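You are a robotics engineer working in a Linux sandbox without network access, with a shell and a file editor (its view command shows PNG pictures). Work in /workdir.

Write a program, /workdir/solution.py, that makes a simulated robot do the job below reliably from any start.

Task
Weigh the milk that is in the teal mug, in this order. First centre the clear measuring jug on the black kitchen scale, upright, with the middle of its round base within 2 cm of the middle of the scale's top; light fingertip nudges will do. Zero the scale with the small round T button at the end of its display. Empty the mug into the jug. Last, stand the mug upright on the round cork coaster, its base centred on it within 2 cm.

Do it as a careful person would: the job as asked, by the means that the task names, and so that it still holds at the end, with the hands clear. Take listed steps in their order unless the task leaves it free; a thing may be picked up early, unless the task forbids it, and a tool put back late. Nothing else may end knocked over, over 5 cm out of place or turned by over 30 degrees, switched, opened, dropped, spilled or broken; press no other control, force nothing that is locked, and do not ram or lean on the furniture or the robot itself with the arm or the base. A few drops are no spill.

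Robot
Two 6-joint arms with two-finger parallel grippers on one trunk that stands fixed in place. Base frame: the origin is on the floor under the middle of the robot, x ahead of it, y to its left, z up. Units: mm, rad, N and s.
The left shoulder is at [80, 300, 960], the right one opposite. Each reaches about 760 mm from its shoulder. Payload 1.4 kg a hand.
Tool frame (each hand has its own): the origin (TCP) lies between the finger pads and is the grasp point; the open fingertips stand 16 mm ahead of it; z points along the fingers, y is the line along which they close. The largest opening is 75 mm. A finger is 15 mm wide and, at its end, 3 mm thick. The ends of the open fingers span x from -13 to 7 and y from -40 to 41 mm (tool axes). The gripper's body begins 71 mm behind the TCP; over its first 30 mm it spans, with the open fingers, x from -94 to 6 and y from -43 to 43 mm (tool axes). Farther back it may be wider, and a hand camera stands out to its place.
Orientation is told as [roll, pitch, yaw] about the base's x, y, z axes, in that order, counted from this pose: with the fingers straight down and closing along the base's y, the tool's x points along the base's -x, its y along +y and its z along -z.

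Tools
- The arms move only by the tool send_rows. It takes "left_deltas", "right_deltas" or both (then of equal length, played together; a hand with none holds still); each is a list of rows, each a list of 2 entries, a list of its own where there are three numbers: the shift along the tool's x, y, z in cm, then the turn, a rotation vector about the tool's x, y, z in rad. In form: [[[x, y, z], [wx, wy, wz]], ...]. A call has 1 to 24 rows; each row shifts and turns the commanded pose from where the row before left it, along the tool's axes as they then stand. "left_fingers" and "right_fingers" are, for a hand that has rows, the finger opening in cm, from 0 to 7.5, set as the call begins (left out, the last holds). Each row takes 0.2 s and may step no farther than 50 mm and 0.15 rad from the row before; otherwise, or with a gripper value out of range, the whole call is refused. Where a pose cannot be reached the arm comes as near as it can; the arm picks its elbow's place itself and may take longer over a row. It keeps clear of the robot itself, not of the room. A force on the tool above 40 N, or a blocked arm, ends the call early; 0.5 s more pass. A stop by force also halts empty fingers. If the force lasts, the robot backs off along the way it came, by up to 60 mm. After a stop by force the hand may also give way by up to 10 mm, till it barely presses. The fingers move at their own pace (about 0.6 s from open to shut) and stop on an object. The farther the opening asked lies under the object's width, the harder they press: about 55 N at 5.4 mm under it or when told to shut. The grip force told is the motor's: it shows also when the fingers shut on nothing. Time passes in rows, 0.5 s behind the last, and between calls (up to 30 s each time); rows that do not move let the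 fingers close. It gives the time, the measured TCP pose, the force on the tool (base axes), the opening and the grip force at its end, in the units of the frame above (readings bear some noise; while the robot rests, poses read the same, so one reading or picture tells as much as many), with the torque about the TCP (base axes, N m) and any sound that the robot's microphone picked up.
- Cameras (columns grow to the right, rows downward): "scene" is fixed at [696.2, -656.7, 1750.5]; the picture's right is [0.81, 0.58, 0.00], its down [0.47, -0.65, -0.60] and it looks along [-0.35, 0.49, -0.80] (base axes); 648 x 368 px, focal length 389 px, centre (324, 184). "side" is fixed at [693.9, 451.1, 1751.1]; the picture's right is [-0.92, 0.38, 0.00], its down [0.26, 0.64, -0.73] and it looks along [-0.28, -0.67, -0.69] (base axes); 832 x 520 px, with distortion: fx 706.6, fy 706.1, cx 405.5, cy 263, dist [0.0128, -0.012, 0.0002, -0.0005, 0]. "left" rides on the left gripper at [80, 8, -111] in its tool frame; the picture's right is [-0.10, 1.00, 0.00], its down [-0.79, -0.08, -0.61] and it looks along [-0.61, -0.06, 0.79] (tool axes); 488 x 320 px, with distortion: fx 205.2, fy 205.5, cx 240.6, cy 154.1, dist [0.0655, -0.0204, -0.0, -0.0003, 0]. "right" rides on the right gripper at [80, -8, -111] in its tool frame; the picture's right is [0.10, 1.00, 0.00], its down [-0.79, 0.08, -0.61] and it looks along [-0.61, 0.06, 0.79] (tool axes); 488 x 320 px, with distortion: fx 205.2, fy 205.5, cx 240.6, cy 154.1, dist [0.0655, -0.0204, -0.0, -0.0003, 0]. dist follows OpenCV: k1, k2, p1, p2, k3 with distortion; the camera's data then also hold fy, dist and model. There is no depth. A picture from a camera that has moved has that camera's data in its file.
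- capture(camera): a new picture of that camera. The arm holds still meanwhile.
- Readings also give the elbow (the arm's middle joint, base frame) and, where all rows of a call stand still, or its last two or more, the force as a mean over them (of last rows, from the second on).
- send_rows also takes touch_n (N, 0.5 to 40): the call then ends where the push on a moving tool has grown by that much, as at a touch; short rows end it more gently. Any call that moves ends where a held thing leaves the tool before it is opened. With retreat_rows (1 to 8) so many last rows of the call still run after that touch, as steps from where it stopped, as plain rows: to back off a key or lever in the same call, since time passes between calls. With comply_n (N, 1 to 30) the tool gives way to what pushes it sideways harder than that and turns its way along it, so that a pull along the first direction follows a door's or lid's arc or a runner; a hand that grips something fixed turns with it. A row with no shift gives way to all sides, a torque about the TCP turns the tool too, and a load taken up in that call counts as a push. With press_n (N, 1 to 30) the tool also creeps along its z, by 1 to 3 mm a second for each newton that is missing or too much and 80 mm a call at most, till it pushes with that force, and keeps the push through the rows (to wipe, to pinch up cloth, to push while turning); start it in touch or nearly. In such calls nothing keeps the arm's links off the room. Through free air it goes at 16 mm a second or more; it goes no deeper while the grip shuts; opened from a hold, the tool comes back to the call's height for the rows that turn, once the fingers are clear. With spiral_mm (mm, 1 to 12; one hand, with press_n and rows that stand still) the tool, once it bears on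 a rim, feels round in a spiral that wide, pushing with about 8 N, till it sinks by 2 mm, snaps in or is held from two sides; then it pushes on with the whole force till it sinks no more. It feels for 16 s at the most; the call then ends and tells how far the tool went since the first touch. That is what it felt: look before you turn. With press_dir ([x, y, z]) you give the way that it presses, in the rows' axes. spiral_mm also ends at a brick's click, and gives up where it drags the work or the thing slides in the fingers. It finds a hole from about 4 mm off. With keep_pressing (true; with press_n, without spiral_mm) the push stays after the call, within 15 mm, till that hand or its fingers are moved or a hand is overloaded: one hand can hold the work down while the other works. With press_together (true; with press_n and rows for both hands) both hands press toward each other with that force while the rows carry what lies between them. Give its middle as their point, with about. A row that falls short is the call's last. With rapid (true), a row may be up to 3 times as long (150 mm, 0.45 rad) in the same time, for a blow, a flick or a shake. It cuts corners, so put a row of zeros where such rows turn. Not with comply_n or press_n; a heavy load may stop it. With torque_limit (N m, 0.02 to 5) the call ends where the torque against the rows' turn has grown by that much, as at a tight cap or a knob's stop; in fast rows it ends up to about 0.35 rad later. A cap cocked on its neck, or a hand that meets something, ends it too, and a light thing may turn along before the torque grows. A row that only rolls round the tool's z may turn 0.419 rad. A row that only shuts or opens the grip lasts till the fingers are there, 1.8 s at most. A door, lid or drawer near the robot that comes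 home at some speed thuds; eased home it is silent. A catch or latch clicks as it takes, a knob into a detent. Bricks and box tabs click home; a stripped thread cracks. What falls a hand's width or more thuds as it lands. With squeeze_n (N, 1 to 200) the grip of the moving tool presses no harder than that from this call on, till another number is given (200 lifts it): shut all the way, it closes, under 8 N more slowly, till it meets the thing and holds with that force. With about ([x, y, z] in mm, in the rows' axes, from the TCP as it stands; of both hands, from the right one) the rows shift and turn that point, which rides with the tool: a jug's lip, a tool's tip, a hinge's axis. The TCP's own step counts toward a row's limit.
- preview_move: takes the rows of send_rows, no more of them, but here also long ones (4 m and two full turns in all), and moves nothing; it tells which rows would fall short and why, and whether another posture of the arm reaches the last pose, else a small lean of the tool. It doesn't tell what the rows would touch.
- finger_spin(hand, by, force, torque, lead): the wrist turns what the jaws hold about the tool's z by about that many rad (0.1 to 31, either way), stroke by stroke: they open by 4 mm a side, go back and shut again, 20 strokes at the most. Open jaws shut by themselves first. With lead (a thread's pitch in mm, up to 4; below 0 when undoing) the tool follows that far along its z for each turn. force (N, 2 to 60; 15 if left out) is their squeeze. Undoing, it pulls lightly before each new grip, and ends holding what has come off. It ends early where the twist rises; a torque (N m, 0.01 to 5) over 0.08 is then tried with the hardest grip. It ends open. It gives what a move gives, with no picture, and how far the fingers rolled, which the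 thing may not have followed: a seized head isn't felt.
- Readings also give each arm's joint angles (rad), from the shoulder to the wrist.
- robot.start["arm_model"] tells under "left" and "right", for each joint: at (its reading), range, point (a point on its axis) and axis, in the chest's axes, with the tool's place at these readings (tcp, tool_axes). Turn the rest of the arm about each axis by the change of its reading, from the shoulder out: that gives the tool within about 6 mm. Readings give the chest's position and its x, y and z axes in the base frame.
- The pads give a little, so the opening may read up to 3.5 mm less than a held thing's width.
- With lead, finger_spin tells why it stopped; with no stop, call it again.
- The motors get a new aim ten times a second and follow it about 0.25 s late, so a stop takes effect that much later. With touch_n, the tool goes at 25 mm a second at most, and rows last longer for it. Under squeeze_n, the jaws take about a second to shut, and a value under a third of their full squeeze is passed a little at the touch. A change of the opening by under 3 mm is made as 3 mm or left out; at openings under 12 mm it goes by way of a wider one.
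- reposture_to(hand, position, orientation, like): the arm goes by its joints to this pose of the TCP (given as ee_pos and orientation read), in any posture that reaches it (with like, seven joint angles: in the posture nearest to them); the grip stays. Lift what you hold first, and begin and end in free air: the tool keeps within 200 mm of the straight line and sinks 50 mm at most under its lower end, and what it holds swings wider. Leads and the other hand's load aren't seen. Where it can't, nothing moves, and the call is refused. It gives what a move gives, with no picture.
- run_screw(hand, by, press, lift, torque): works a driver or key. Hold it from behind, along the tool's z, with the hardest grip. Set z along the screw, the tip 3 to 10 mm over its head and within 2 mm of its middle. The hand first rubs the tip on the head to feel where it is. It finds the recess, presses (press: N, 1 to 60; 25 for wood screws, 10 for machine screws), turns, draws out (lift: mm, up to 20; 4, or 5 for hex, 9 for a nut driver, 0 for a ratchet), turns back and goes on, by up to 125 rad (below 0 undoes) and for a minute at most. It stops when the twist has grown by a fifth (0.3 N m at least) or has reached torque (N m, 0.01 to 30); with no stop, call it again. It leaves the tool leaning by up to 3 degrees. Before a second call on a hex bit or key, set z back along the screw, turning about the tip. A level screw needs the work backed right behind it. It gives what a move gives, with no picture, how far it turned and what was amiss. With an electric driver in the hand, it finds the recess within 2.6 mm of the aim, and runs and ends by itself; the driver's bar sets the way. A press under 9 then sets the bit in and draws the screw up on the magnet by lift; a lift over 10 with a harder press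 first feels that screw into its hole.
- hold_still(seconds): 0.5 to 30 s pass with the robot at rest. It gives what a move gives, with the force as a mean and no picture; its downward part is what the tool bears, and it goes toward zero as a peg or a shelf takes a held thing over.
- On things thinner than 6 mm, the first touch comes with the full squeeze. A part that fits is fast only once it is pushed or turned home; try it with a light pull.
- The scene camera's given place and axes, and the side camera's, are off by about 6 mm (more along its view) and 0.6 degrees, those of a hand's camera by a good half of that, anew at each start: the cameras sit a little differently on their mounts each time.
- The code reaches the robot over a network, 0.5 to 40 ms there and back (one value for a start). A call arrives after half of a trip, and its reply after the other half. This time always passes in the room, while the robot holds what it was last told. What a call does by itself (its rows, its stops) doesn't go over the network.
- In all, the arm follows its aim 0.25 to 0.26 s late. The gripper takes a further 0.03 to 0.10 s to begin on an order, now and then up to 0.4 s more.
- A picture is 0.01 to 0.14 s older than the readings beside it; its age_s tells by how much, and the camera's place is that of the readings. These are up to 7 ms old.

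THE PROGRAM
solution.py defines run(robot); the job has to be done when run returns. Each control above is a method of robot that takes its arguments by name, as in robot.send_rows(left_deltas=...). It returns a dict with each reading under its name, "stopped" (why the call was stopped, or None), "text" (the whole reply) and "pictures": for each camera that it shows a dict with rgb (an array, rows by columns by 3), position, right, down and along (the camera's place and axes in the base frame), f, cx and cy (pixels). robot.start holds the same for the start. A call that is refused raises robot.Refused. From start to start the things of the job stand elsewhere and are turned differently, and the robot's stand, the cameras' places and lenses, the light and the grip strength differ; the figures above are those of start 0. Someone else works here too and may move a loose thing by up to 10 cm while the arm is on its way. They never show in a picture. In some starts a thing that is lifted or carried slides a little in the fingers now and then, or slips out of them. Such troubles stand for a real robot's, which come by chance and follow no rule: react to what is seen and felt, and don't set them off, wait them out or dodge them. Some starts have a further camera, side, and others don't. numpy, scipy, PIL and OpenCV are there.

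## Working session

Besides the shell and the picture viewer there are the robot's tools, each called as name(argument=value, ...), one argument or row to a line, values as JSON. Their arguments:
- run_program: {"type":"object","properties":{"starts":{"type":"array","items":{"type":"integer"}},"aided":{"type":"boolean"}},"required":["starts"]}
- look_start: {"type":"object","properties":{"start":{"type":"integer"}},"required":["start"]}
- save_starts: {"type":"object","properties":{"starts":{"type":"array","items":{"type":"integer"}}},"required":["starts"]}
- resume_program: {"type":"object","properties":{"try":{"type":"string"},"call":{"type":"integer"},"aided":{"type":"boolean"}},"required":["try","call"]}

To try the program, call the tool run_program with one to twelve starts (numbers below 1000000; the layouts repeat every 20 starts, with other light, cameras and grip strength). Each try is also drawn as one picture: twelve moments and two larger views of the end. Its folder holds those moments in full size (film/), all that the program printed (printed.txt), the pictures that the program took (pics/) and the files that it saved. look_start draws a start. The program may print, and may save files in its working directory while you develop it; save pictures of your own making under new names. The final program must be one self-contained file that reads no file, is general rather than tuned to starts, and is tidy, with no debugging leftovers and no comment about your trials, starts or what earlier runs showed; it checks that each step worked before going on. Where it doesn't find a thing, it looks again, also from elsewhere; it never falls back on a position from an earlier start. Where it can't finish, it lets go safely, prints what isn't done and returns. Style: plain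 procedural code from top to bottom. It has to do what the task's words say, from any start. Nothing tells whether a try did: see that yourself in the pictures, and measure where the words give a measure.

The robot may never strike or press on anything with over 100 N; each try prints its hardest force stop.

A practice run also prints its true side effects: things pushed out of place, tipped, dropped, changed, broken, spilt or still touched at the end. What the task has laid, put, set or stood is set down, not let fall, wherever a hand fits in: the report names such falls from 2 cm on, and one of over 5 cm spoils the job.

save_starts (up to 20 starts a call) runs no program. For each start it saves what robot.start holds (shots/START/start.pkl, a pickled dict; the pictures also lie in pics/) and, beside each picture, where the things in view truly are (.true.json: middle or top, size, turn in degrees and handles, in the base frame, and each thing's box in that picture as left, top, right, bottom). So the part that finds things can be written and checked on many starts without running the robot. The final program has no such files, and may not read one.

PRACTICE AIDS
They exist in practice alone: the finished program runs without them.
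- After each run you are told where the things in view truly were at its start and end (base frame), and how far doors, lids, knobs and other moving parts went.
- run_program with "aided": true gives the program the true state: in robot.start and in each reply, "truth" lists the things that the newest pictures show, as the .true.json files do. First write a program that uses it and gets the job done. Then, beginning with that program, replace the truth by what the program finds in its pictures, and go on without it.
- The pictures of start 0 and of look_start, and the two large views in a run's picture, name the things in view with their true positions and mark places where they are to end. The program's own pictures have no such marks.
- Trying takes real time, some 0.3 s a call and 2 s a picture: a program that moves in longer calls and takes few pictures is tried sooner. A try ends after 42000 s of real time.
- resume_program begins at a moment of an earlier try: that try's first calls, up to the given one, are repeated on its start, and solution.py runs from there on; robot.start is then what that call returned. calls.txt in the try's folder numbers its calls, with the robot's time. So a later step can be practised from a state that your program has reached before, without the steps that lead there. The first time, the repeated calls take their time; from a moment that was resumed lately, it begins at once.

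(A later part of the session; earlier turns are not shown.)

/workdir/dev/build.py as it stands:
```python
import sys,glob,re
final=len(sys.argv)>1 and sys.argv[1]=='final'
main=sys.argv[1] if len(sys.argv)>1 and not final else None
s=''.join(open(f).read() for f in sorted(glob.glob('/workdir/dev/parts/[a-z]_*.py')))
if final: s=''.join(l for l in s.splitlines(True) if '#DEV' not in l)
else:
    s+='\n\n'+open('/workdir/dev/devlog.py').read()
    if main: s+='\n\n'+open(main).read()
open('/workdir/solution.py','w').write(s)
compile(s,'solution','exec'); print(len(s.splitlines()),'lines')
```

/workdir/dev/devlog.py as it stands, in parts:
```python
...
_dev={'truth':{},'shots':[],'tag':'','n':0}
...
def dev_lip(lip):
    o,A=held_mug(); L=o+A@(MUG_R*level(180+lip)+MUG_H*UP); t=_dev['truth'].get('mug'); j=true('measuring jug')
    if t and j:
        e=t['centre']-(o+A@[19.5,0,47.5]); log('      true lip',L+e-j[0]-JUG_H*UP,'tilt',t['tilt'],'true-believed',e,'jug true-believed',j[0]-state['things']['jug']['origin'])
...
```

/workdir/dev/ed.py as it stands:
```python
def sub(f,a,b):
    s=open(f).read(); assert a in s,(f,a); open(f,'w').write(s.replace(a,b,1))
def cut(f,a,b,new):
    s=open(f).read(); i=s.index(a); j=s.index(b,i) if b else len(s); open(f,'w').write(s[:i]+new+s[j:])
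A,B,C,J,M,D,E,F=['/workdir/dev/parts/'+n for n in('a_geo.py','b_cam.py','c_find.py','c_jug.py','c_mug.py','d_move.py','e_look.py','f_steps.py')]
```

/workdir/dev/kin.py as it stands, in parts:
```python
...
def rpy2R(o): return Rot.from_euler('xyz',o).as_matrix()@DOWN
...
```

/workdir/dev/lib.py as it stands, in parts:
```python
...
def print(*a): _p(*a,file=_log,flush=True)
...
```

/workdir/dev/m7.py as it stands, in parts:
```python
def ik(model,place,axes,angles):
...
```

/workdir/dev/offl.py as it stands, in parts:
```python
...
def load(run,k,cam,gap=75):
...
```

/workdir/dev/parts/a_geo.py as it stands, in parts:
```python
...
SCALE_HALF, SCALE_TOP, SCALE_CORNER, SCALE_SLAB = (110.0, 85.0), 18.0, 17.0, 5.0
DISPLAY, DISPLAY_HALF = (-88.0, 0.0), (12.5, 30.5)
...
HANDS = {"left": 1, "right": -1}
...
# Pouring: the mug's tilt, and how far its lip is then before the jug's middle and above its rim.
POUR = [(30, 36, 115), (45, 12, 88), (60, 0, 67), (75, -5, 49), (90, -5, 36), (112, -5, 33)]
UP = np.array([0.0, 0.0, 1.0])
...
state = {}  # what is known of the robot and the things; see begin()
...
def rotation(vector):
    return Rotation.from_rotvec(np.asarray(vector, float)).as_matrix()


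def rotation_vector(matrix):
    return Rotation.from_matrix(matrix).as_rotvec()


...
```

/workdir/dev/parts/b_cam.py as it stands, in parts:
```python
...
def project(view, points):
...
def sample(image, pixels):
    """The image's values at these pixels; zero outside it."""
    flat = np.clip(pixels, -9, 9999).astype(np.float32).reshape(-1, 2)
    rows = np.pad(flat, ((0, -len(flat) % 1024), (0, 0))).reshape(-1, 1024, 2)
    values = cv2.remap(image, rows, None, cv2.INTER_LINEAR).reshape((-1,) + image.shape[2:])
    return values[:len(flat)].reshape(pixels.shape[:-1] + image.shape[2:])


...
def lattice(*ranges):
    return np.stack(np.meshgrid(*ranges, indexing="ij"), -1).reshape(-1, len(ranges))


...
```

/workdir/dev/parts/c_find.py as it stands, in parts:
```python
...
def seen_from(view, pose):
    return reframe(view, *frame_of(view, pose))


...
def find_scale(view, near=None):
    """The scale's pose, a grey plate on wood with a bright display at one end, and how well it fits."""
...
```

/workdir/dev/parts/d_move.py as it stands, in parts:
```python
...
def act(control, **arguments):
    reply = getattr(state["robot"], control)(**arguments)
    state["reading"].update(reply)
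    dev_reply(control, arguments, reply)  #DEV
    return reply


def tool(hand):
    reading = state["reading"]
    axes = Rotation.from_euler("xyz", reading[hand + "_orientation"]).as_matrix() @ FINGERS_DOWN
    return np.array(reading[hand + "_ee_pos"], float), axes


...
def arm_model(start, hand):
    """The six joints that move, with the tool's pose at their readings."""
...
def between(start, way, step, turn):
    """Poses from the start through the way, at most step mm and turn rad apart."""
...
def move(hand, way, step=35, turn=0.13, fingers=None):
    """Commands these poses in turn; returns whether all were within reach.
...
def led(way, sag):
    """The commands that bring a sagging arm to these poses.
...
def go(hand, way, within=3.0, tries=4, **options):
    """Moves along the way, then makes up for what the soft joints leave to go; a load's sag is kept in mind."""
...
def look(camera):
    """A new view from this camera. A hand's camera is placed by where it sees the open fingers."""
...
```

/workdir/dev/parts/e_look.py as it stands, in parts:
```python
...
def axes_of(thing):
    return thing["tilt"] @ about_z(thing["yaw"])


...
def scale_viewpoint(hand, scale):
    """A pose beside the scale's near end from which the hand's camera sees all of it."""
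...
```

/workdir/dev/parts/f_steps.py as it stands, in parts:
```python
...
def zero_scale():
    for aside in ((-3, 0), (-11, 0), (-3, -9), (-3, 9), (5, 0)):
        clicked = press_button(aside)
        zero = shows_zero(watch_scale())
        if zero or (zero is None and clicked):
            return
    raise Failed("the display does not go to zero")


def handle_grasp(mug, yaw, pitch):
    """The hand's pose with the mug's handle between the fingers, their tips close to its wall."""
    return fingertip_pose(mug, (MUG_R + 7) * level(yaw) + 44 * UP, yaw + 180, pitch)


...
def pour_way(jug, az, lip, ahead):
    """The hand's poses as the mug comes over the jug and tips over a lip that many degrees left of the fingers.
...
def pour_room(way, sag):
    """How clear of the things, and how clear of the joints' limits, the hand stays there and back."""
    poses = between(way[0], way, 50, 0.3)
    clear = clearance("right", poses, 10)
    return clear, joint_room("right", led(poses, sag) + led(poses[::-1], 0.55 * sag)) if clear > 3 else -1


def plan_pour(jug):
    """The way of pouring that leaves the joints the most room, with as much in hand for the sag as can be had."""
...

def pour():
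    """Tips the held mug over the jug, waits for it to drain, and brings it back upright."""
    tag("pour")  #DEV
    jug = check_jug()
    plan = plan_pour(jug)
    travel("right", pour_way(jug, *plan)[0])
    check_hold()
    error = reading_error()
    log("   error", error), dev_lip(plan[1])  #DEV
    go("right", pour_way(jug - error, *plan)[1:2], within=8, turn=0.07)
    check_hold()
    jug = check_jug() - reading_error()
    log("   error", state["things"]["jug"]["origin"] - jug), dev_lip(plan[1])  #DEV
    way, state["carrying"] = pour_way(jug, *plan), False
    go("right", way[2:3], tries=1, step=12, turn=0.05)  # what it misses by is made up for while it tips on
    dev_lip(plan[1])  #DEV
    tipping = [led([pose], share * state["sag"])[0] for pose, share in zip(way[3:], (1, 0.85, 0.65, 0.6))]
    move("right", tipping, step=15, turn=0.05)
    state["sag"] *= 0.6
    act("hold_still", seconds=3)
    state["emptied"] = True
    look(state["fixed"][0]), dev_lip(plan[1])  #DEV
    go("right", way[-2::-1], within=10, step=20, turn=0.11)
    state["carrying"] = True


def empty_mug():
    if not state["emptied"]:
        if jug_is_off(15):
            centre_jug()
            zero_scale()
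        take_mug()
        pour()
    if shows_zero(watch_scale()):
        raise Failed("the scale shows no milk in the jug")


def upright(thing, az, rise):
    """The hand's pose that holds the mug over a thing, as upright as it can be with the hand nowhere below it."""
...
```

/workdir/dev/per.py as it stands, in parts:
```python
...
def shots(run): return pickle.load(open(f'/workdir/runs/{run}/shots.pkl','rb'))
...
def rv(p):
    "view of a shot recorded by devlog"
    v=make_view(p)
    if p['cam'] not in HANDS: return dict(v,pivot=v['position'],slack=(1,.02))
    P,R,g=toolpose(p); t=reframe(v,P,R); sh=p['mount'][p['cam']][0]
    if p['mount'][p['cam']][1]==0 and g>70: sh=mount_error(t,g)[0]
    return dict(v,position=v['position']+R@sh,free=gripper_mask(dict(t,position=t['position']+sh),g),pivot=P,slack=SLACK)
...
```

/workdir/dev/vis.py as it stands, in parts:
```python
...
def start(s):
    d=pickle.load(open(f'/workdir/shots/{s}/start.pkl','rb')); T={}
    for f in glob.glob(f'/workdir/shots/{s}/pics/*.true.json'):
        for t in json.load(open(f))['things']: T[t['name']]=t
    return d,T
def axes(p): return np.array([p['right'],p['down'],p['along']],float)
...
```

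View /tmp/a.png

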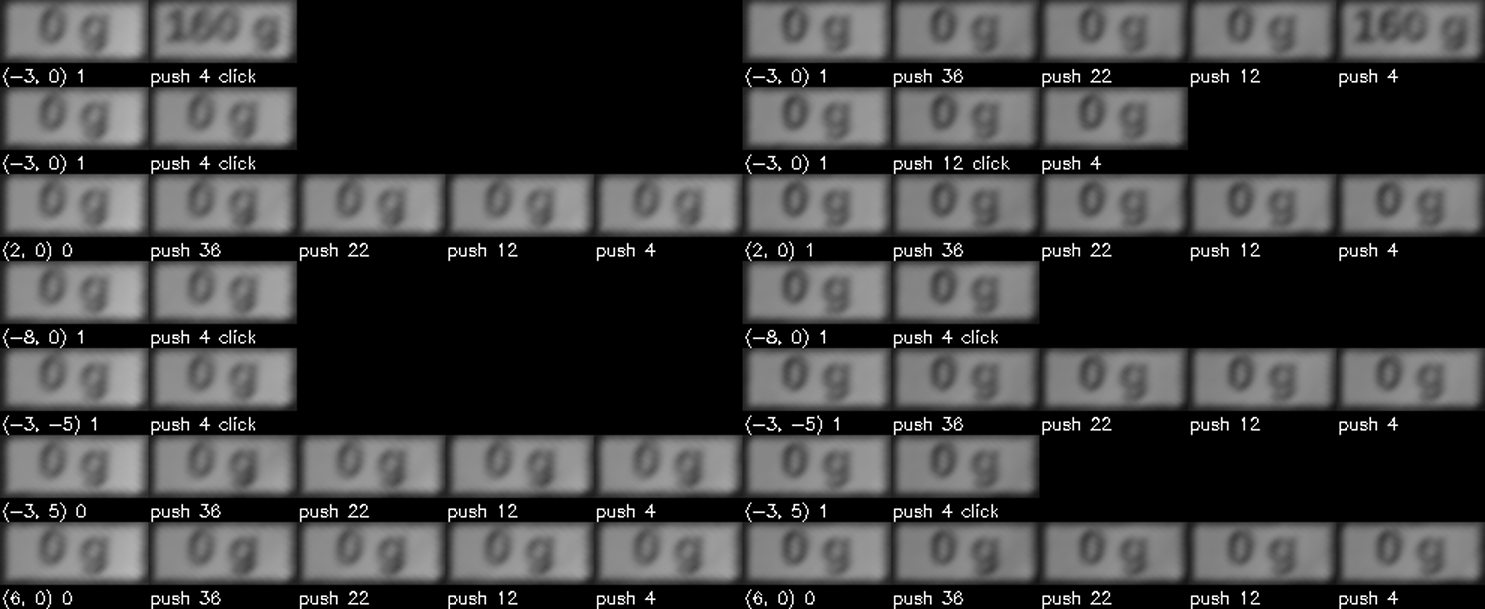

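```bash
cd /workdir && cat > solution.py <<'EOF'
def run(robot):
    s=robot.start
    print(s['text'][:1200])
    print(s.get('arm_model',{}).get('right',{}).get('range'))
EOF
```

```text
(no output)
```

resume_program(
  try="038_start122",
  call=109,
  aided=true,
)

```text
start 122: the program ran to its end; ended at 128 s after 0 calls; force stops 0; side effects: lake mug tipped; lake mug is still touched; picture: runs/040_start122/film.png
truly, at the start (base frame, mm): measuring jug middle [538.0, -80.0, 1010.0], turned 90.0 degrees; kitchen scale middle [500.0, -50.0, 929.0], turned -90.0 degrees; kitchen scale tare button middle [414.0, -105.0, 939.0], slid to -0.0 (shut 0.0, open 2.0); mug middle [573.0, -248.0, 968.0], turned 90.0 degrees; coaster middle [478.0, -478.0, 923.0], turned -180.0 degrees; jerky pouch middle [465.0, -705.0, 1020.0], turned -180.0 degrees; mints pouch middle [450.0, -750.0, 1017.0], turned -180.0 degrees; wooden catch-all bowl middle [465.0, -750.0, 970.0], turned 90.0 degrees; baking cabinet drawer middle [582.0, 385.0, 774.0], slid to 0.0 (shut 0.0, open 385.0); trail mix pouch middle [485.0, -795.0, 1035.0], turned -180.0 degrees; linen cabinet top drawer middle [582.0, -460.0, 774.0], slid to 0.0 (shut 0.0, open 385.0); sponge middle [660.0, 60.0, 934.0]
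truly, at the end (base frame, mm): measuring jug middle [495.0, -37.0, 1011.0], turned 104.0 degrees; kitchen scale middle [500.0, -50.0, 929.0], turned -90.0 degrees; kitchen scale tare button middle [414.0, -105.0, 939.0], slid to -0.0 (shut 0.0, open 2.0); mug middle [529.0, -75.0, 1122.0], turned -118.0 degrees; coaster middle [478.0, -478.0, 923.0], turned -180.0 degrees; sponge middle [660.0, 60.0, 934.0]; bowl middle [750.0, -180.0, 951.0], turned 90.0 degrees; spoon middle [771.0, -40.0, 923.0], turned 98.0 degrees; salt jar cap middle [880.0, -250.0, 1008.0], turned 130.0 degrees; salt jar middle [880.0, -250.0, 966.0], turned 130.0 degrees; pepper jar cap middle [875.0, -320.0, 1008.0], turned 150.0 degrees
truly, parts that move: kitchen scale tare button slides from 0 (shut) to 2 (open) mm: -0 at the start, -0 to -0 on the way, -0 at the end; baking cabinet drawer slides from 0 (shut) to 385 (open) mm: 0 at the start, 0 to 0 on the way, 0 at the end; linen cabinet top drawer slides from 0 (shut) to 385 (open) mm: 0 at the start, 0 to 0 on the way, 0 at the end
clock: 127.6
left_ee_pos: [323.9, 60.5, 1085.6]
left_orientation: [-0.009, -0.728, -0.52]
left_contact_force: [0.3, -0.1, -0.3]
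left_wrist_torque: [-0.03, 0.02, -0.02]
left_finger_gap: 75.0
left_grip_force: 0.0
left_joint angles: [0.792, -0.11, 0.0, 1.628, 0.913, 1.742, 0.204]
left_elbow: [54.1, 305.9, 1222.0]
right_ee_pos: [486.3, -103.3, 1147.2]
right_orientation: [-1.607, 0.326, 2.188]
right_contact_force: [-0.2, 0.1, -1.0]
right_wrist_torque: [-0.08, 0.05, -0.03]
right_finger_gap: 9.8
right_grip_force: 53.5
right_joint angles: [0.461, -0.105, 0.0, 2.314, -0.674, 1.403, -1.892]
right_elbow: [53.0, -303.0, 1223.1]
right joints allow a turn about the tool's z of: [3.84, 0.0]
chest position: [-0.2, 0.0, 960.1]
chest axes: [[1.0, 0.0, 0.0], [0.0, 1.0, 0.0], [0.0, 0.0, 1.0]]
stops so far: 1
stopped in row 24 (right hand): the arm was blocked; the commanded pose is now the measured one
[[-2.58309, 3.01942], [-1.53589, 2.05949], [0.0, 0.0], [0.03491, 3.05433], [-1.53589, 1.53589], [0.03491, 3.10669], [-2.05949, 2.05949]]
```

```bash
cd /workdir/dev && python build.py final >/dev/null; cat > t79.py <<'EOF'
from per import *
exec(open('m7.py').read().split('def run')[0])
np.set_printoptions(precision=2)
I=np.eye(3)
R=rpy2R([-1.607,0.326,2.188]); print('tilt at block',np.degrees(np.arccos((R@[np.cos(np.radians(28)),0,-np.sin(np.radians(28))])[2])))
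for s in (2,6,5):
    d,T=start(s); state.update(arm={h:arm_model(d,h) for h in HANDS},sag=np.array([-8,0,17.,-15,-28,0]),held=None,things={})
    sc=np.r_[T['kitchen scale']['centre'][:2],920]
    th=state['things']; th['scale']=dict(origin=sc,tilt=I,yaw=0); th['jug']=dict(origin=sc+18*UP,tilt=I,yaw=100)
    L=scale_viewpoint('left',th['scale']); th['left hand']=dict(origin=(L[0]-75*L[1][:,2])*[1,1,0]+920*UP)
    mug=dict(origin=np.array([550,-300,920.]),tilt=I,yaw=170)
    g=handle_grasp(mug,170,28); state['held']=(mug['origin']-g[0])@g[1],g[1].T@axes_of(mug)
    print('layout',s,plan_pour(th['jug']['origin']))
    for az,lip in lattice(np.arange(10,71,10),[75,90,105]):
        way=pour_way(th['jug']['origin'],az,lip,0); c,r=pour_room(way,1.25*state['sag'])
        if r<0: continue
        q=np.array([0,.5,1.4,.3,1.57,0]); Q=[]
        for p in led(between(way[0],way,50,.3),.6*state['sag']): q=ik(state['arm']['right'],*p,q); Q.append(q)
        print('  ',az,lip,int(c),round(r,2),'end',q,'min',np.min(Q,0)[3:],'max',np.max(Q,0)[3:])
EOF
python t79.py | sed 's/np.int64//g'; python - <<'EOF'
import pickle,glob
for f in sorted(glob.glob('/workdir/runs/036_*/shots.pkl')+glob.glob('/workdir/runs/024_*/shots.pkl')):
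    S=pickle.load(open(f,'rb')); q=min((s['read']['right_joint angles'] for s in S),key=lambda q:q[6]); print(f[14:26],q)
EOF
```

```text
tilt at block 74.53369525783806
layout 2 ((60), (90), 0)
   30 105 16 0.03 end [ 0.6   0.15  2.37 -1.44  1.73 -1.94] min [-1.44  1.4  -1.94] max [ 0.63  1.94 -0.12]
   40 105 16 0.04 end [ 0.49  0.14  2.38 -1.44  1.48 -1.81] min [-1.44  1.09 -1.81] max [ 0.67  1.66 -0.28]
   60 90 25 0.09 end [ 0.48 -0.07  2.32 -0.94  1.45 -1.93] min [-0.94  0.62 -1.93] max [ 1.02  1.47 -0.7 ]
   70 90 25 0.03 end [ 0.37 -0.03  2.29 -0.97  1.18 -1.85] min [-0.97  0.49 -1.85] max [ 1.53  1.19 -0.93]
layout 6 ((40), (105), 0)
   30 105 16 0.11 end [ 0.5   0.65  1.63 -1.19  1.65 -1.9 ] min [-1.19  1.4  -1.9 ] max [ 0.63  1.84 -0.12]
   40 105 16 0.24 end [ 0.43  0.65  1.63 -1.2   1.43 -1.79] min [-1.2   1.15 -1.79] max [ 0.73  1.6  -0.24]
layout 5 ((50), (90), 35)
   20 105 16 0.02 end [ 0.41  0.    2.54 -1.46  1.72 -1.94] min [-1.46  1.33 -1.94] max [ 0.7   1.93 -0.16]
   30 105 16 0.02 end [ 0.29 -0.    2.54 -1.46  1.45 -1.8 ] min [-1.46  1.   -1.8 ] max [ 0.74  1.64 -0.33]
   50 90 25 0.11 end [ 0.27 -0.24  2.46 -0.92  1.42 -1.92] min [-0.92  0.55 -1.92] max [ 1.14  1.44 -0.8 ]
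024_start62/ [0.445, -0.089, 0.0, 2.292, -0.752, 1.349, -1.901]
024_start63/ [-0.183, -0.119, 0.0, 1.792, 0.763, 1.072, -0.515]
024_start66/ [0.499, 0.698, 0.0, 1.611, -1.152, 1.717, -1.824]
024_start70/ [0.478, 0.651, 0.0, 1.632, -1.094, 1.63, -1.808]
024_start71/ [0.534, -0.052, 0.0, 2.321, -0.878, 1.574, -1.918]
024_start77/ [0.51, -0.065, 0.0, 2.354, -0.895, 1.553, -1.911]
036_start105 [0.316, -0.175, 0.0, 2.489, -0.925, 1.552, -1.92]
036_start106 [0.476, 0.695, 0.0, 1.611, -1.138, 1.674, -1.822]
036_start107 [0.478, 0.408, 0.0, 1.972, -1.201, 1.682, -1.813]
036_start62/ [0.476, -0.091, 0.0, 2.314, -0.798, 1.449, -1.904]
```

```bash
cd /workdir/dev && cat > /tmp/e.py <<'EOF'
from ed import *
sub(A,'(112, -5, 33)]','(107, -5, 34)]')
sub(F,'((-3, 0), (-11, 0), (-3, -9), (-3, 9), (5, 0))','((-5, 0), (-9, 0), (-5, -8), (-5, 8), (2, 0), (-15, 0))')
cut(F,'''    way, state["carrying"] = pour_way(jug, *plan), False''','def empty_mug','''    state["carrying"], state["lip"] = False, plan[1]  #DEV
    state["carrying"] = False
    tip(pour_way(jug, *plan))
    state["carrying"] = True


''')
sub(F,'''def pour():
    """Tips the held mug over the jug, waits for it to drain, and brings it back upright."""
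''','''def tip(way):
    """Tips the mug along the way and lets it drain. Also after a stop, it comes back upright by the same way."""
    try:
        go("right", way[2:3], tries=1, step=12, turn=0.05)  # what it misses by is made up for while it tips on
        dev_lip(state["lip"])  #DEV
        tipping = [led([pose], share * state["sag"])[0] for pose, share in zip(way[3:], (1, 0.85, 0.65, 0.6))]
        move("right", tipping, step=15, turn=0.05)
        state["sag"] *= 0.6
        act("hold_still", seconds=3)
        state["emptied"] = True
    finally:
        look(state["fixed"][0]), dev_lip(state["lip"])  #DEV
        reached = np.argmax([np.trace(axes.T @ tool("right")[1]) for _, axes in way])
        go("right", way[reached::-1], within=10, step=20, turn=0.11)


def pour():
    """Brings the held mug over the jug, by what the cameras see of both, and empties it."""
''')
EOF
PYTHONPATH=. python /tmp/e.py; cat > m9.py <<'EOF'
_run=run
def run(robot):
    class R:
        done=False
        def send_rows(self,**k):
            rows=k.get('right_deltas',[])
            if not R.done and _dev['tag']=='pour' and len(rows)>=19 and not state['carrying']:
                R.done=True; robot.send_rows(right_deltas=rows[:7]); r=robot.send_rows(right_deltas=rows[7:],torque_limit=0.02)
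                print('forced',r['stopped']); return r
            return robot.send_rows(**k)
        def __getattr__(self,n): return getattr(robot,n)
    _run(R())
EOF
python build.py m9.py; cat > t80.py <<'EOF'
from per import *
import sys
rows=[]
for d in sorted(glob.glob('/workdir/runs/%s_*'%sys.argv[1])):
    row=[]
    for p in [p for p in pickle.load(open(d+'/shots.pkl','rb')) if p['cam']=='left'][-12:]:
        v=rv(p); pose,sc=find_scale(v,np.array(p['truth']['kitchen scale']['centre'][:2])); own=seen_from(v,pose)
        g=lattice(DISPLAY[0]+np.linspace(14,-14,42),np.linspace(33,-33,99),[SCALE_TOP]); row.append(sample(own['light'],project(own,g)).reshape(42,99))
    rows.append(np.hstack(row))
cv2.imwrite('/tmp/a.png',np.vstack(rows).clip(0,255).astype(np.uint8))
EOF
```

```text
1565 lines
```

run_program(
  starts=[122,106],
  aided=true,
)

```text
start 122: the program ran to its end; ended at 169 s after 145 calls; force stops 0; side effects: none; picture: runs/041_start122/film.png
truly, at the start (base frame, mm): measuring jug middle [538.0, -80.0, 1010.0], turned 90.0 degrees; kitchen scale middle [500.0, -50.0, 929.0], turned -90.0 degrees; kitchen scale tare button middle [414.0, -105.0, 939.0], slid to -0.0 (shut 0.0, open 2.0); mug middle [573.0, -248.0, 968.0], turned 90.0 degrees; coaster middle [478.0, -478.0, 923.0], turned -180.0 degrees; jerky pouch middle [465.0, -705.0, 1020.0], turned -180.0 degrees; mints pouch middle [450.0, -750.0, 1017.0], turned -180.0 degrees; wooden catch-all bowl middle [465.0, -750.0, 970.0], turned 90.0 degrees; baking cabinet drawer middle [582.0, 385.0, 774.0], slid to 0.0 (shut 0.0, open 385.0); trail mix pouch middle [485.0, -795.0, 1035.0], turned -180.0 degrees; linen cabinet top drawer middle [582.0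, -460.0, 774.0], slid to 0.0 (shut 0.0, open 385.0); sponge middle [660.0, 60.0, 934.0]
truly, at the end (base frame, mm): measuring jug middle [494.0, -37.0, 1010.0], turned 103.0 degrees; kitchen scale middle [500.0, -50.0, 929.0], turned -90.0 degrees; kitchen scale tare button middle [414.0, -105.0, 939.0], slid to -0.0 (shut 0.0, open 2.0); mug middle [459.0, -473.0, 975.0], turned 155.0 degrees; coaster middle [478.0, -478.0, 923.0], turned -180.0 degrees; jerky pouch middle [465.0, -705.0, 1020.0], turned -180.0 degrees; sponge middle [660.0, 60.0, 934.0]; mints pouch middle [450.0, -750.0, 1017.0], turned -180.0 degrees; wooden catch-all bowl middle [465.0, -750.0, 970.0], turned 90.0 degrees; linen cabinet top drawer middle [582.0, -460.0, 774.0], slid to 0.0 (shut 0.0, open 385.0); trail mix pouch middle [485.0, -795.0, 1035.0], turned -180.0 degrees
truly, parts that move: kitchen scale tare button slides from 0 (shut) to 2 (open) mm: -0 at the start, -0 to 0.3 on the way, -0 at the end; baking cabinet drawer slides from 0 (shut) to 385 (open) mm: 0 at the start, 0 to 0 on the way, 0 at the end; linen cabinet top drawer slides from 0 (shut) to 385 (open) mm: 0 at the start, 0 to 0 on the way, 0 at the end
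forced None

start 106: the program ran to its end; ended at 168 s after 137 calls; force stops 0; side effects: none; picture: runs/041_start106/film.png
truly, at the start (base frame, mm): measuring jug middle [688.0, -30.0, 1010.0], turned 90.0 degrees; kitchen scale middle [650.0, 0.0, 929.0], turned -90.0 degrees; kitchen scale tare button middle [564.0, -55.0, 939.0], slid to -0.0 (shut 0.0, open 2.0); mug middle [630.0, -314.0, 968.0], turned 90.0 degrees; coaster middle [509.0, -360.0, 923.0], turned 5.0 degrees; baking cabinet drawer middle [732.0, 435.0, 774.0], slid to 0.0 (shut 0.0, open 385.0)
truly, at the end (base frame, mm): measuring jug middle [655.0, 18.0, 1010.0], turned 74.0 degrees; kitchen scale middle [650.0, 0.0, 929.0], turned -90.0 degrees; kitchen scale tare button middle [564.0, -55.0, 939.0], slid to -0.0 (shut 0.0, open 2.0); mug middle [492.0, -356.0, 975.0], turned 173.0 degrees; coaster middle [509.0, -360.0, 923.0], turned 5.0 degrees; sponge middle [810.0, 110.0, 934.0]; jerky pouch middle [615.0, -655.0, 1020.0], turned -180.0 degrees
truly, parts that move: kitchen scale tare button slides from 0 (shut) to 2 (open) mm: -0 at the start, -0 to 0.9 on the way, -0 at the end; baking cabinet drawer slides from 0 (shut) to 385 (open) mm: 0 at the start, 0 to 0 on the way, 0 at the end; linen cabinet top drawer slides from 0 (shut) to 385 (open) mm: 0 at the start, 0 to 0 on the way, 0 at the end
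forced None
```

```bash
cd /workdir/dev && python t80.py 041; cp /tmp/a.png /tmp/b.png; grep -h "true lip\|  pour " ../runs/041_*/log.txt | sed 's/  */ /g' | cut -c1-60; cat > m9.py <<'EOF'
_run=run
def run(robot):
    class R:
        done=False
        def send_rows(self,**k):
            rows=k.get('right_deltas',[])
            if not R.done and _dev['tag']=='pour' and len(rows)>=19 and not state['carrying']:
                R.done=True; p,A=state['command']['right']
                for d,w in rows[:7]: p,A=p+A@np.array(d)*10,A@rotation(w)
                state['reading'].update(robot.send_rows(right_deltas=rows[:7])); q,Bm=tool('right')
                r=dict(robot.send_rows(right_deltas=[[((q-p)@A/10).tolist(),rotation_vector(A.T@Bm).tolist()]],rapid=True))
                r['stopped']='imitated block'; print('sank',round(q[2]-r['right_ee_pos'][2])); return r
            return robot.send_rows(**k)
        def __getattr__(self,n): return getattr(robot,n)
    _run(R())
EOF
python build.py m9.py
```

```text
 pour 1.25 30 105 0 14.74 0.2
 true lip [-74. -58.2 110.3] tilt 3 true-believed [-0.1 4.5 
 true lip [ -3.5 -40.8 111.5] tilt 33 true-believed [-3.4 4.
 true lip [ -0.3 -13.6 59.8] tilt 49 true-believed [-4.6 3.9
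 true lip [-0. 0.4 42. ] tilt 108 true-believed [-10.4 2.9 7
 pour 1.25 50 90 15 25.23 0.2
 true lip [-43.3 -66.8 120.7] tilt 9 true-believed [ 1.6 -0.
 true lip [ -8.4 -42.3 106.7] tilt 28 true-believed [ 0.2 -3
 true lip [ -0.6 -17.5 85.2] tilt 42 true-believed [ 0.9 -5.
 true lip [19.6 9. 21.2] tilt 101 true-believed [ 14.2 -1.9 
1568 lines
```

View /tmp/b.png

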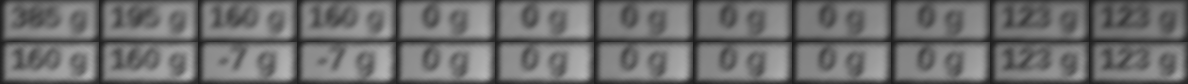

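run_program(
  starts=[122,106],
  aided=true,
)

```text
start 122: the program ran to its end; ended at 240 s after 238 calls; force stops 0; side effects: none; picture: runs/042_start122/film.png
truly, at the start (base frame, mm): measuring jug middle [538.0, -80.0, 1010.0], turned 90.0 degrees; kitchen scale middle [500.0, -50.0, 929.0], turned -90.0 degrees; kitchen scale tare button middle [414.0, -105.0, 939.0], slid to -0.0 (shut 0.0, open 2.0); mug middle [573.0, -248.0, 968.0], turned 90.0 degrees; coaster middle [478.0, -478.0, 923.0], turned -180.0 degrees; jerky pouch middle [465.0, -705.0, 1020.0], turned -180.0 degrees; mints pouch middle [450.0, -750.0, 1017.0], turned -180.0 degrees; wooden catch-all bowl middle [465.0, -750.0, 970.0], turned 90.0 degrees; baking cabinet drawer middle [582.0, 385.0, 774.0], slid to 0.0 (shut 0.0, open 385.0); trail mix pouch middle [485.0, -795.0, 1035.0], turned -180.0 degrees; linen cabinet top drawer middle [582.0, -460.0, 774.0], slid to 0.0 (shut 0.0, open 385.0); sponge middle [660.0, 60.0, 934.0]
truly, at the end (base frame, mm): measuring jug middle [491.0, -33.0, 1010.0], turned 104.0 degrees; kitchen scale middle [500.0, -50.0, 929.0], turned -90.0 degrees; kitchen scale tare button middle [414.0, -105.0, 939.0], slid to -0.0 (shut 0.0, open 2.0); mug middle [458.0, -468.0, 975.0], turned 157.0 degrees; coaster middle [478.0, -478.0, 923.0], turned -180.0 degrees; jerky pouch middle [465.0, -705.0, 1020.0], turned -180.0 degrees; sponge middle [660.0, 60.0, 934.0]; mints pouch middle [450.0, -750.0, 1017.0], turned -180.0 degrees; wooden catch-all bowl middle [465.0, -750.0, 970.0], turned 90.0 degrees; linen cabinet top drawer middle [582.0, -460.0, 774.0], slid to 0.0 (shut 0.0, open 385.0); trail mix pouch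 middle [485.0, -795.0, 1035.0], turned -180.0 degrees
truly, parts that move: kitchen scale tare button slides from 0 (shut) to 2 (open) mm: -0 at the start, -0 to 0.1 on the way, -0 at the end; baking cabinet drawer slides from 0 (shut) to 385 (open) mm: 0 at the start, 0 to 0 on the way, 0 at the end; linen cabinet top drawer slides from 0 (shut) to 385 (open) mm: 0 at the start, 0 to 0 on the way, 0 at the end
sank 19
Trying again: the right arm was stopped: imitated block.
Trying again: the right arm was stopped: stopped in row 9 (right hand): the held thing left the tool; the commanded pose is now the measured one.

start 106: the program ran to its end; ended at 225 s after 208 calls; force stops 0; side effects: none; picture: runs/042_start106/film.png
truly, at the start (base frame, mm): measuring jug middle [688.0, -30.0, 1010.0], turned 90.0 degrees; kitchen scale middle [650.0, 0.0, 929.0], turned -90.0 degrees; kitchen scale tare button middle [564.0, -55.0, 939.0], slid to -0.0 (shut 0.0, open 2.0); mug middle [630.0, -314.0, 968.0], turned 90.0 degrees; coaster middle [509.0, -360.0, 923.0], turned 5.0 degrees; baking cabinet drawer middle [732.0, 435.0, 774.0], slid to 0.0 (shut 0.0, open 385.0)
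truly, at the end (base frame, mm): measuring jug middle [657.0, 15.0, 1010.0], turned 73.0 degrees; kitchen scale middle [650.0, 0.0, 929.0], turned -90.0 degrees; kitchen scale tare button middle [564.0, -55.0, 939.0], slid to -0.0 (shut 0.0, open 2.0); mug middle [489.0, -357.0, 975.0], turned 173.0 degrees; coaster middle [509.0, -360.0, 923.0], turned 5.0 degrees; sponge middle [810.0, 110.0, 934.0]; jerky pouch middle [615.0, -655.0, 1020.0], turned -180.0 degrees
truly, parts that move: kitchen scale tare button slides from 0 (shut) to 2 (open) mm: -0 at the start, -0 to 1 on the way, -0 at the end; baking cabinet drawer slides from 0 (shut) to 385 (open) mm: 0 at the start, 0 to 0 on the way, 0 at the end; linen cabinet top drawer slides from 0 (shut) to 385 (open) mm: 0 at the start, 0 to 0 on the way, 0 at the end
sank 42
Trying again: the right arm was stopped: imitated block.
```

```bash
cd /workdir/dev && n=$(grep -n "imitated" ../runs/042_start122/log.txt | head -1 | cut -d: -f1); tail -n +$((n-3)) ../runs/042_start122/log.txt | grep -v "shot\|travel 0 0\|handle\|fixed\|see scale\|  error" | sed 's/array//g; s/  */ /g' | cut -c1-135 | head -100; python t80.py 042
```

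```text
 113 115.0 r [ 497.5 -139.6 1192.5] e [ -2.8 -1.7 -47.7] [-2.8 9.1 0.1] F [3.6, 1.1, -1.2] g 9.8 53.6
 miss [-5.6 -1.1 8.7] [ 5.6 -5.5 -2.5] sag [ -3.9 0.6 14.2 -10.9 -27.5 1.5]
 true lip [ -0. -18.5 73.6] tilt 41 true-believed [ 2.3 -5. -21.4] jug true-believed [-11.8 -9.3 -17.6]
 !! imitated block []
 114 117.7 r [ 486.4 -125.9 1165.8] e [ 15.3 -25.2 -48.3] [19.8 47.4 -7.8] F [-1.3, -1.0, -0.3] g 9.8 52.6
 true lip [ -4.4 -12.8 31.6] tilt 58 true-believed [ 5.4 -6.1 -20.4] jug true-believed [-15. -7.3 -17.6]
 116 121.2 r [ 446.2 -193.7 1184.3] e [ 9.6 -1.9 -48.3] [-1.7 10.5 -1.6] F [4.3, 0.6, -2.0] g 9.8 53.6
 miss [-7.8 -3.6 -0.4] [-18.9 5.3 8.4] sag [-11.7 -2.3 18.2 -5.3 -32.9 -1. ]
 117 122.0 r [ 439.9 -196.4 1185.2] e [ 11.5 -2.2 -46.9] [-1.1 10.1 -1.4] F [1.6, 0.7, -4.0] g 9.8 52.8
 miss [-1.5 -0.9 -1.3] [-1.2 2.8 -2.1] sag [-18.6 -3.7 22.6 -24.2 -27.7 7.4]
 118 123.0 r [ 439.9 -196.5 1185.2] e [0. 0. 0.] [0. 0. 0.] F [3.2, -0.1, -1.9] g 9.8 53.6
 hold 0.68 0.61 tcp [52.4 0.1 58.6] pitch 28.05 26.69 (([ 475.5, -153.1, 1109. ]), -130.0, 8)
 travel 0 40
 120 126.6 r [ 481.4 -265.6 1026.9] e [-18.8 0.3 -59.5] [-0.6 12.4 0.4] F [0.8, -0.4, -2.0] g 9.8 53.3
 miss [28.9 3.2 10.6] [ 21.4 -15.4 -11.2] sag [-18.6 -3.7 22.6 -24.2 -27.7 7.4]
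 121 127.5 r [ 504.4 -263. 1025.5] e [-21.7 2.5 -72.5] [-1.1 13.4 0.7] F [-2.3, 0.2, -5.2] g 9.8 53.1
 miss [ 5.9 0.6 12. ] [ 2.6 -4. 0.9] sag [ 3.7 0.3 19. -2.8 -43.1 -3.8]
 122 128.3 r [ 513. -261.7 1040.1] e [-18.1 3.6 -70.1] [-1. 12.8 0.5] F [-3.7, 0.2, -8.3] g 9.8 53.1
 miss [-2.7 -0.7 -2.6] [-0.2 2.3 1.1] sag [ 8.2 -1.1 27.4 -0.1 -47.1 -2.9]
 123 129.2 r [ 513.8 -262.2 1023.3] e [-19.2 3.9 -65. ] [-0.8 12.5 0.7] F [-0.6, 0.9, -1.8] g 9.8 52.9
 miss [-1.7 -1.1 -7.7] [-1.2 3.2 0.7] sag [ 8.2 -1.1 27.4 -0.1 -47.1 -2.9]
 124 129.9 r [ 512.7 -262.6 1017.3] e [-19.3 4.4 -63.1] [-0.4 12.3 0.3] F [-0.6, -0.3, -1.3] g 9.8 52.7
 miss [-0.6 -0.7 -1.7] [-1.2 1. 1.3] sag [ 7.8 -2.4 22.7 -1.3 -43.9 -2.2]
 over (([ 571.4, -257.3, 938. ]), -175.0, 3) (([ 478., -478., 920.]), -180.0, 0)
 125 133.7 r [ 514.6 -260.8 994.2] e [ 0.8 3.1 -1.5] [-0.2 -0.9 0.6] F [-0.7, -0.7, 1.4] g 9.8 53.1
 on (([ 575.4, -258.3, 919. ]), -175.0, 2)
 !! None [('right hand out of reach, approached as far as the arm can', "row 1 (row 1: the arm can't take that pose from this posture; 
 126 135.0 r [ 514.9 -261.4 995.3] e [0. 0. 0.] [0. 0. 0.] F [1.1, 0.1, 1.1] g 49.8 0.0
 127 136.8 r [ 424. -267. 1011.1] e [-10.2 4.3 -29.6] [-0.4 -0.4 0.5] F [2.4, 0.0, -2.8] g 49.8 0.1
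 left (([ 576.4, -256. , 920. ]), -174.0, 0)
 see jug [-4.2 1.8 18. ] 0.51 0.31 true (([-5.4, 2.4]), 104.0, 0) zero True
## take mug call 128
 129 139.7 r [ 447.9 -268.7 1081. ] e [-2.2 0.6 6.2] [ 0.4 -0.9 0.1] F [-6.3, 0.7, -4.4] g 74.8 0.1
 see mug [ 568.4 -254.8 0. 10.4 -2. -5.2] 0.8 -true [ 5.1 -3.9 21.5]
 mug yaw 187.0 true (([ 576.4, -256. , 920. ]), -174.0, 0)
 132 141.1 r [ 455.9 -274.2 1026.1] e [1.3 1.2 4.1] [ 0.1 0.1 -0.4] F [4.5, 0.9, 1.3] g 74.8 0.0
 see mug [ 568. -258.9 0. 20.2 -1.3 -0.5] 0.75 -true [-7.7 -5. 20.8]
 mug yaw 187.0 true (([ 576.4, -256. , 920. ]), -174.0, 0)
 135 142.2 r [ 466.6 -272. 1009.4] e [ 0.5 -0.4 9.4] [ 0.7 -0.8 -0.5] F [-0.9, -0.9, 3.9] g 49.8 0.1
 136 142.9 r [ 466.8 -271.9 998.5] e [ 1.2 -0.7 8. ] [ 0.4 -0.9 -0.2] F [-1.9, -1.1, 2.5] g 49.8 0.0
 137 144.3 r [ 508.5 -268.9 999.6] e [-2.3 -2.2 3.6] [-0.1 -0.3 0.1] F [-3.2, -1.1, -1.1] g 49.8 0.1
 138 145.1 r [ 510.3 -266. 995.2] e [-2.9 -1.5 2.9] [ 0.1 -0.1 0. ] F [-6.9, -1.6, -2.5] g 49.8 0.1
 139 146.5 r [ 511.2 -265.3 996.1] e [0. 0. 0.] [0. 0. 0.] F [-3.8, -0.3, 0.3] g 10.0 53.2
 140 147.4 r [ 508.4 -266.7 1000. ] e [ -8. -0.6 -52.6] [-0.4 5.3 0.1] F [3.3, 0.8, -2.6] g 10.0 52.5
 hold 0.62 0.42 tcp [62. 0. 59.9] pitch 32.31 30.0 (([ 572.4, -258.6, 919. ]), -173.0, 2)
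 142 148.4 r [ 505. -266.5 1003. ] e [-11.4 -0.4 -49.6] [-0.5 7. 0.1] F [-0.9, -0.5, -7.8] g 10.0 53.1
 hold 0.65 0.43 tcp [61.1 0.7 60.2] pitch 33.42 32.31 (([ 568.4, -258.6, 919. ]), -173.0, 4)
 144 149.4 r [ 500. -267.7 1010.6] e [-16.4 -1.6 -42. ] [-0.6 8.4 0. ] F [4.3, 1.3, -3.9] g 10.0 53.3
 hold 0.63 0.5 tcp [62.4 0.2 60. ] pitch 32.38 32.31 (([ 562.4, -259.6, 923. ]), -173.0, 5)
 miss [10.8 1. 25.4] [ -0.9 -17.4 -0.1] sag [ 0. 0. 6. 0. -12. 0.]
 146 150.5 r [ 504.8 -266.8 1022.5] e [-20.2 -1.6 -56.6] [-0.8 11.4 -0. ] F [0.4, 0.8, -7.5] g 10.0 53.3
 hold 0.65 0.52 tcp [62. 0.1 59.8] pitch 32.97 33.42 (([ 567.4, -259.6, 938. ]), -173.0, 3)
 148 151.3 r [ 507.6 -266.8 1028.9] e [-17.4 -1.6 -50.2] [-0.7 10.1 0.1] F [-1.5, 0.2, -8.0] g 10.0 52.6
 hold 0.67 0.52 tcp [64.4 0.9 59. ] pitch 31.19 32.38 (([ 571.4, -259.6, 947. ]), -173.0, 2)
 miss [3.2 0.1 7.1] [-0.4 -5.8 -0.1] sag [ 1.5 0.6 16.6 -0.9 -29.4 -0.1]
 lifted (([ 571.4, -259.6, 947. ]), -173.0, 2)
## pour call 149
 see jug [-4.2 1.8 18. ] 0.53 0.33 true (([-5.4, 2.4]), 104.0, 0) zero True
 pour 1.25 60 90 0 25.05 0.21
 travel 60 0
 !! stopped in row 9 (right hand): the held thing left the tool; the commanded pose is now the measured one []
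 151 156.2 r [ 455.7 -256.6 1105.1] e [ -22.6 -66. -123. ] [ 0.1 -1.1 -42.9] F [0.0, 0.6, 1.0] g 0.0 40.7
 152 157.2 r [ 455.7 -256.6 1105.1] e [0. 0. 0.] [0. 0. 0.] F [-0.3, -0.2, -0.3] g 0.0 40.8
 153 158.5 r [ 455.7 -256.6 1105.1] e [0. 0. 0.] [0. 0. 0.] F [0.9, 0.4, 0.1] g 40.0 0.0
 154 159.7 r [ 455.5 -256.6 1142.1] e [ 0.7 0.3 -8.6] [-0.4 1. 0.2] F [2.3, 0.1, 0.7] g 40.0 0.0
 155 160.4 r [ 455.8 -257.1 1152.8] e [ 1.8 0.1 -6.5] [-0.3 0.6 0.2] F [-0.3, 0.1, -1.2] g 40.0 0.0
 156 161.5 r [ 359.7 -286.9 1152.6] e [ 0.8 -1.5 1.9] [-0.2 -0.6 -0.1] F [0.2, 1.1, -0.7] g 40.0 0.0
 see jug [-5.8 2.5 18. ] 0.52 0.31 true (([-5.4, 2.4]), 104.0, 0) zero True
## take mug call 157
 158 165.1 r [ 401.2 -252.8 1048.5] e [ 0.3 0.4 -2.2] [ 0.1 -0.5 0.1] F [-0.7, -1.4, -0.5] g 75.0 0.1
 see mug [ 474.6 -260.2 0. 13.9 -1.9 -4.1] 0.78 -true [ 3.5 -1.3 19.8]
 160 166.3 r [ 360.5 -271.9 1073.3] e [1.6 2.6 2.8] [ 0.1 -0.7 0.4] F [1.5, 1.4, 1.8] g 75.0 0.1
 see mug [ 473.3 -261.9 0. 11.3 -2.1 -4.9] 0.82 -true [ 5.8 -4.3 21.1]
 mug yaw 190.0 true (([ 479.2, -262.6, 920. ]), -170.0, 0)
 163 167.8 r [ 355.8 -287.8 1024.2] e [-3.3 1.3 2.6] [ 0.1 0.3 -0.1] F [2.4, 0.7, 2.4] g 75.0 0.0
 see mug [ 467.3 -266.2 0. 13.8 -3.1 -4.2] 0.73 -true [-5.5 -8.2 21.1]
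 mug yaw 190.0 true (([ 479.2, -262.6, 920. ]), -170.0, 0)
 166 169.6 r [ 365.9 -283.6 1001.9] e [-2.3 0.7 5.2] [ 0.2 0.1 -0.1] F [-1.1, -0.5, 1.8] g 50.0 0.0
 167 170.3 r [ 368.7 -285. 995.4] e [-1.9 -0. 3.8] [ 0.3 0.1 -0.2] F [-1.8, 1.2, 0.3] g 50.0 0.0
 168 171.4 r [ 409.9 -279.4 990.9] e [-2.9 -1.4 -1.8] [-0.2 0.5 0.2] F [-5.0, -2.0, -2.7] g 50.0 0.1
 169 172.2 r [ 413.6 -277.7 993.9] e [-2.1 -1.1 -0.7] [-0.3 0.2 0.2] F [-2.8, -1.1, -1.9] g 50.0 0.0
 170 173.5 r [ 413.5 -277.5 994. ] e [0. 0. 0.] [0. 0. 0.] F [-1.1, 0.1, -0.7] g 10.0 52.9
 171 174.4 r [ 410.9 -278.4 997.9] e [ -6.8 -1.1 -51.7] [-0.5 5. -0.1] F [3.1, 1.4, -3.9] g 10.0 52.8
 hold 0.5 0.51 tcp [59.8 4.1 59. ] pitch 31.76 30.0 (([ 476.1, -263.9, 919. ]), -168.0, 2)
 173 175.5 r [ 403.6 -278.4 1002.9] e [-14.1 -1.1 -46.7] [-0.6 7.9 -0.2] F [1.7, -0.3, -7.7] g 10.0 52.6
 hold 0.55 0.42 tcp [58.3 3. 66.5] pitch 34.64 31.76 (([ 467.1, -264.9, 919. ]), -168.0, 5)
 175 176.3 r [ 401.8 -278.9 1007.1] e [-15.9 -1.6 -42.5] [-0.6 8.8 -0.3] F [-1.2, -0.6, -8.9] g 10.0 53.4
 hold 0.67 0.56 tcp [60.3 3.7 58.1] pitch 30.33 31.76 (([ 464.1, -264.9, 921. ]), -168.0, 6)
 miss [11. 0.9 25.6] [ -2.2 -18.8 1.1] sag [ 0. 0. 6. 0. -12. 0.]
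 177 177.3 r [ 406.9 -278.6 1019.8] e [-19.2 -2.1 -56.7] [-0.7 11.7 -0.5] F [0.8, 0.5, -7.0] g 10.0 53.2
 hold 0.67 0.56 tcp [60.8 3.7 57.4] pitch 30.06 30.33 (([ 470.1, -264.9, 938. ]), -168.0, 4)
 179 178.2 r [ 408.8 -278.4 1026.9] e [-17.3 -1.9 -49.6] [-0.6 10.3 -0.3] F [1.1, 0.0, -6.5] g 10.0 52.8
 hold 0.67 0.56 tcp [60. 3.5 57.6] pitch 30.4 30.4 (([ 473.1, -263.9, 947. ]), -168.0, 2)
 miss [4. 0.4 5.8] [-0.9 -4.9 0. ] sag [ 1.9 -0.2 15.2 -2.2 -30.8 1.1]
 lifted (([ 473.1, -263.9, 947. ]), -168.0, 2)
## pour call 180
 see jug [-4.2 1.8 18. ] 0.53 0.33 true (([-5.4, 2.4]), 104.0, 0) zero True
 pour 1.25 60 90 15 25.05 0.21
 travel 60 0
 182 182.8 r [ 361.4 -267.8 1063. ] e [-121.2 -76.4 -162.8] [ -3.9 3.7 -41.8] F [-3.1, 0.8, -7.1] g 10.0 52.8
```

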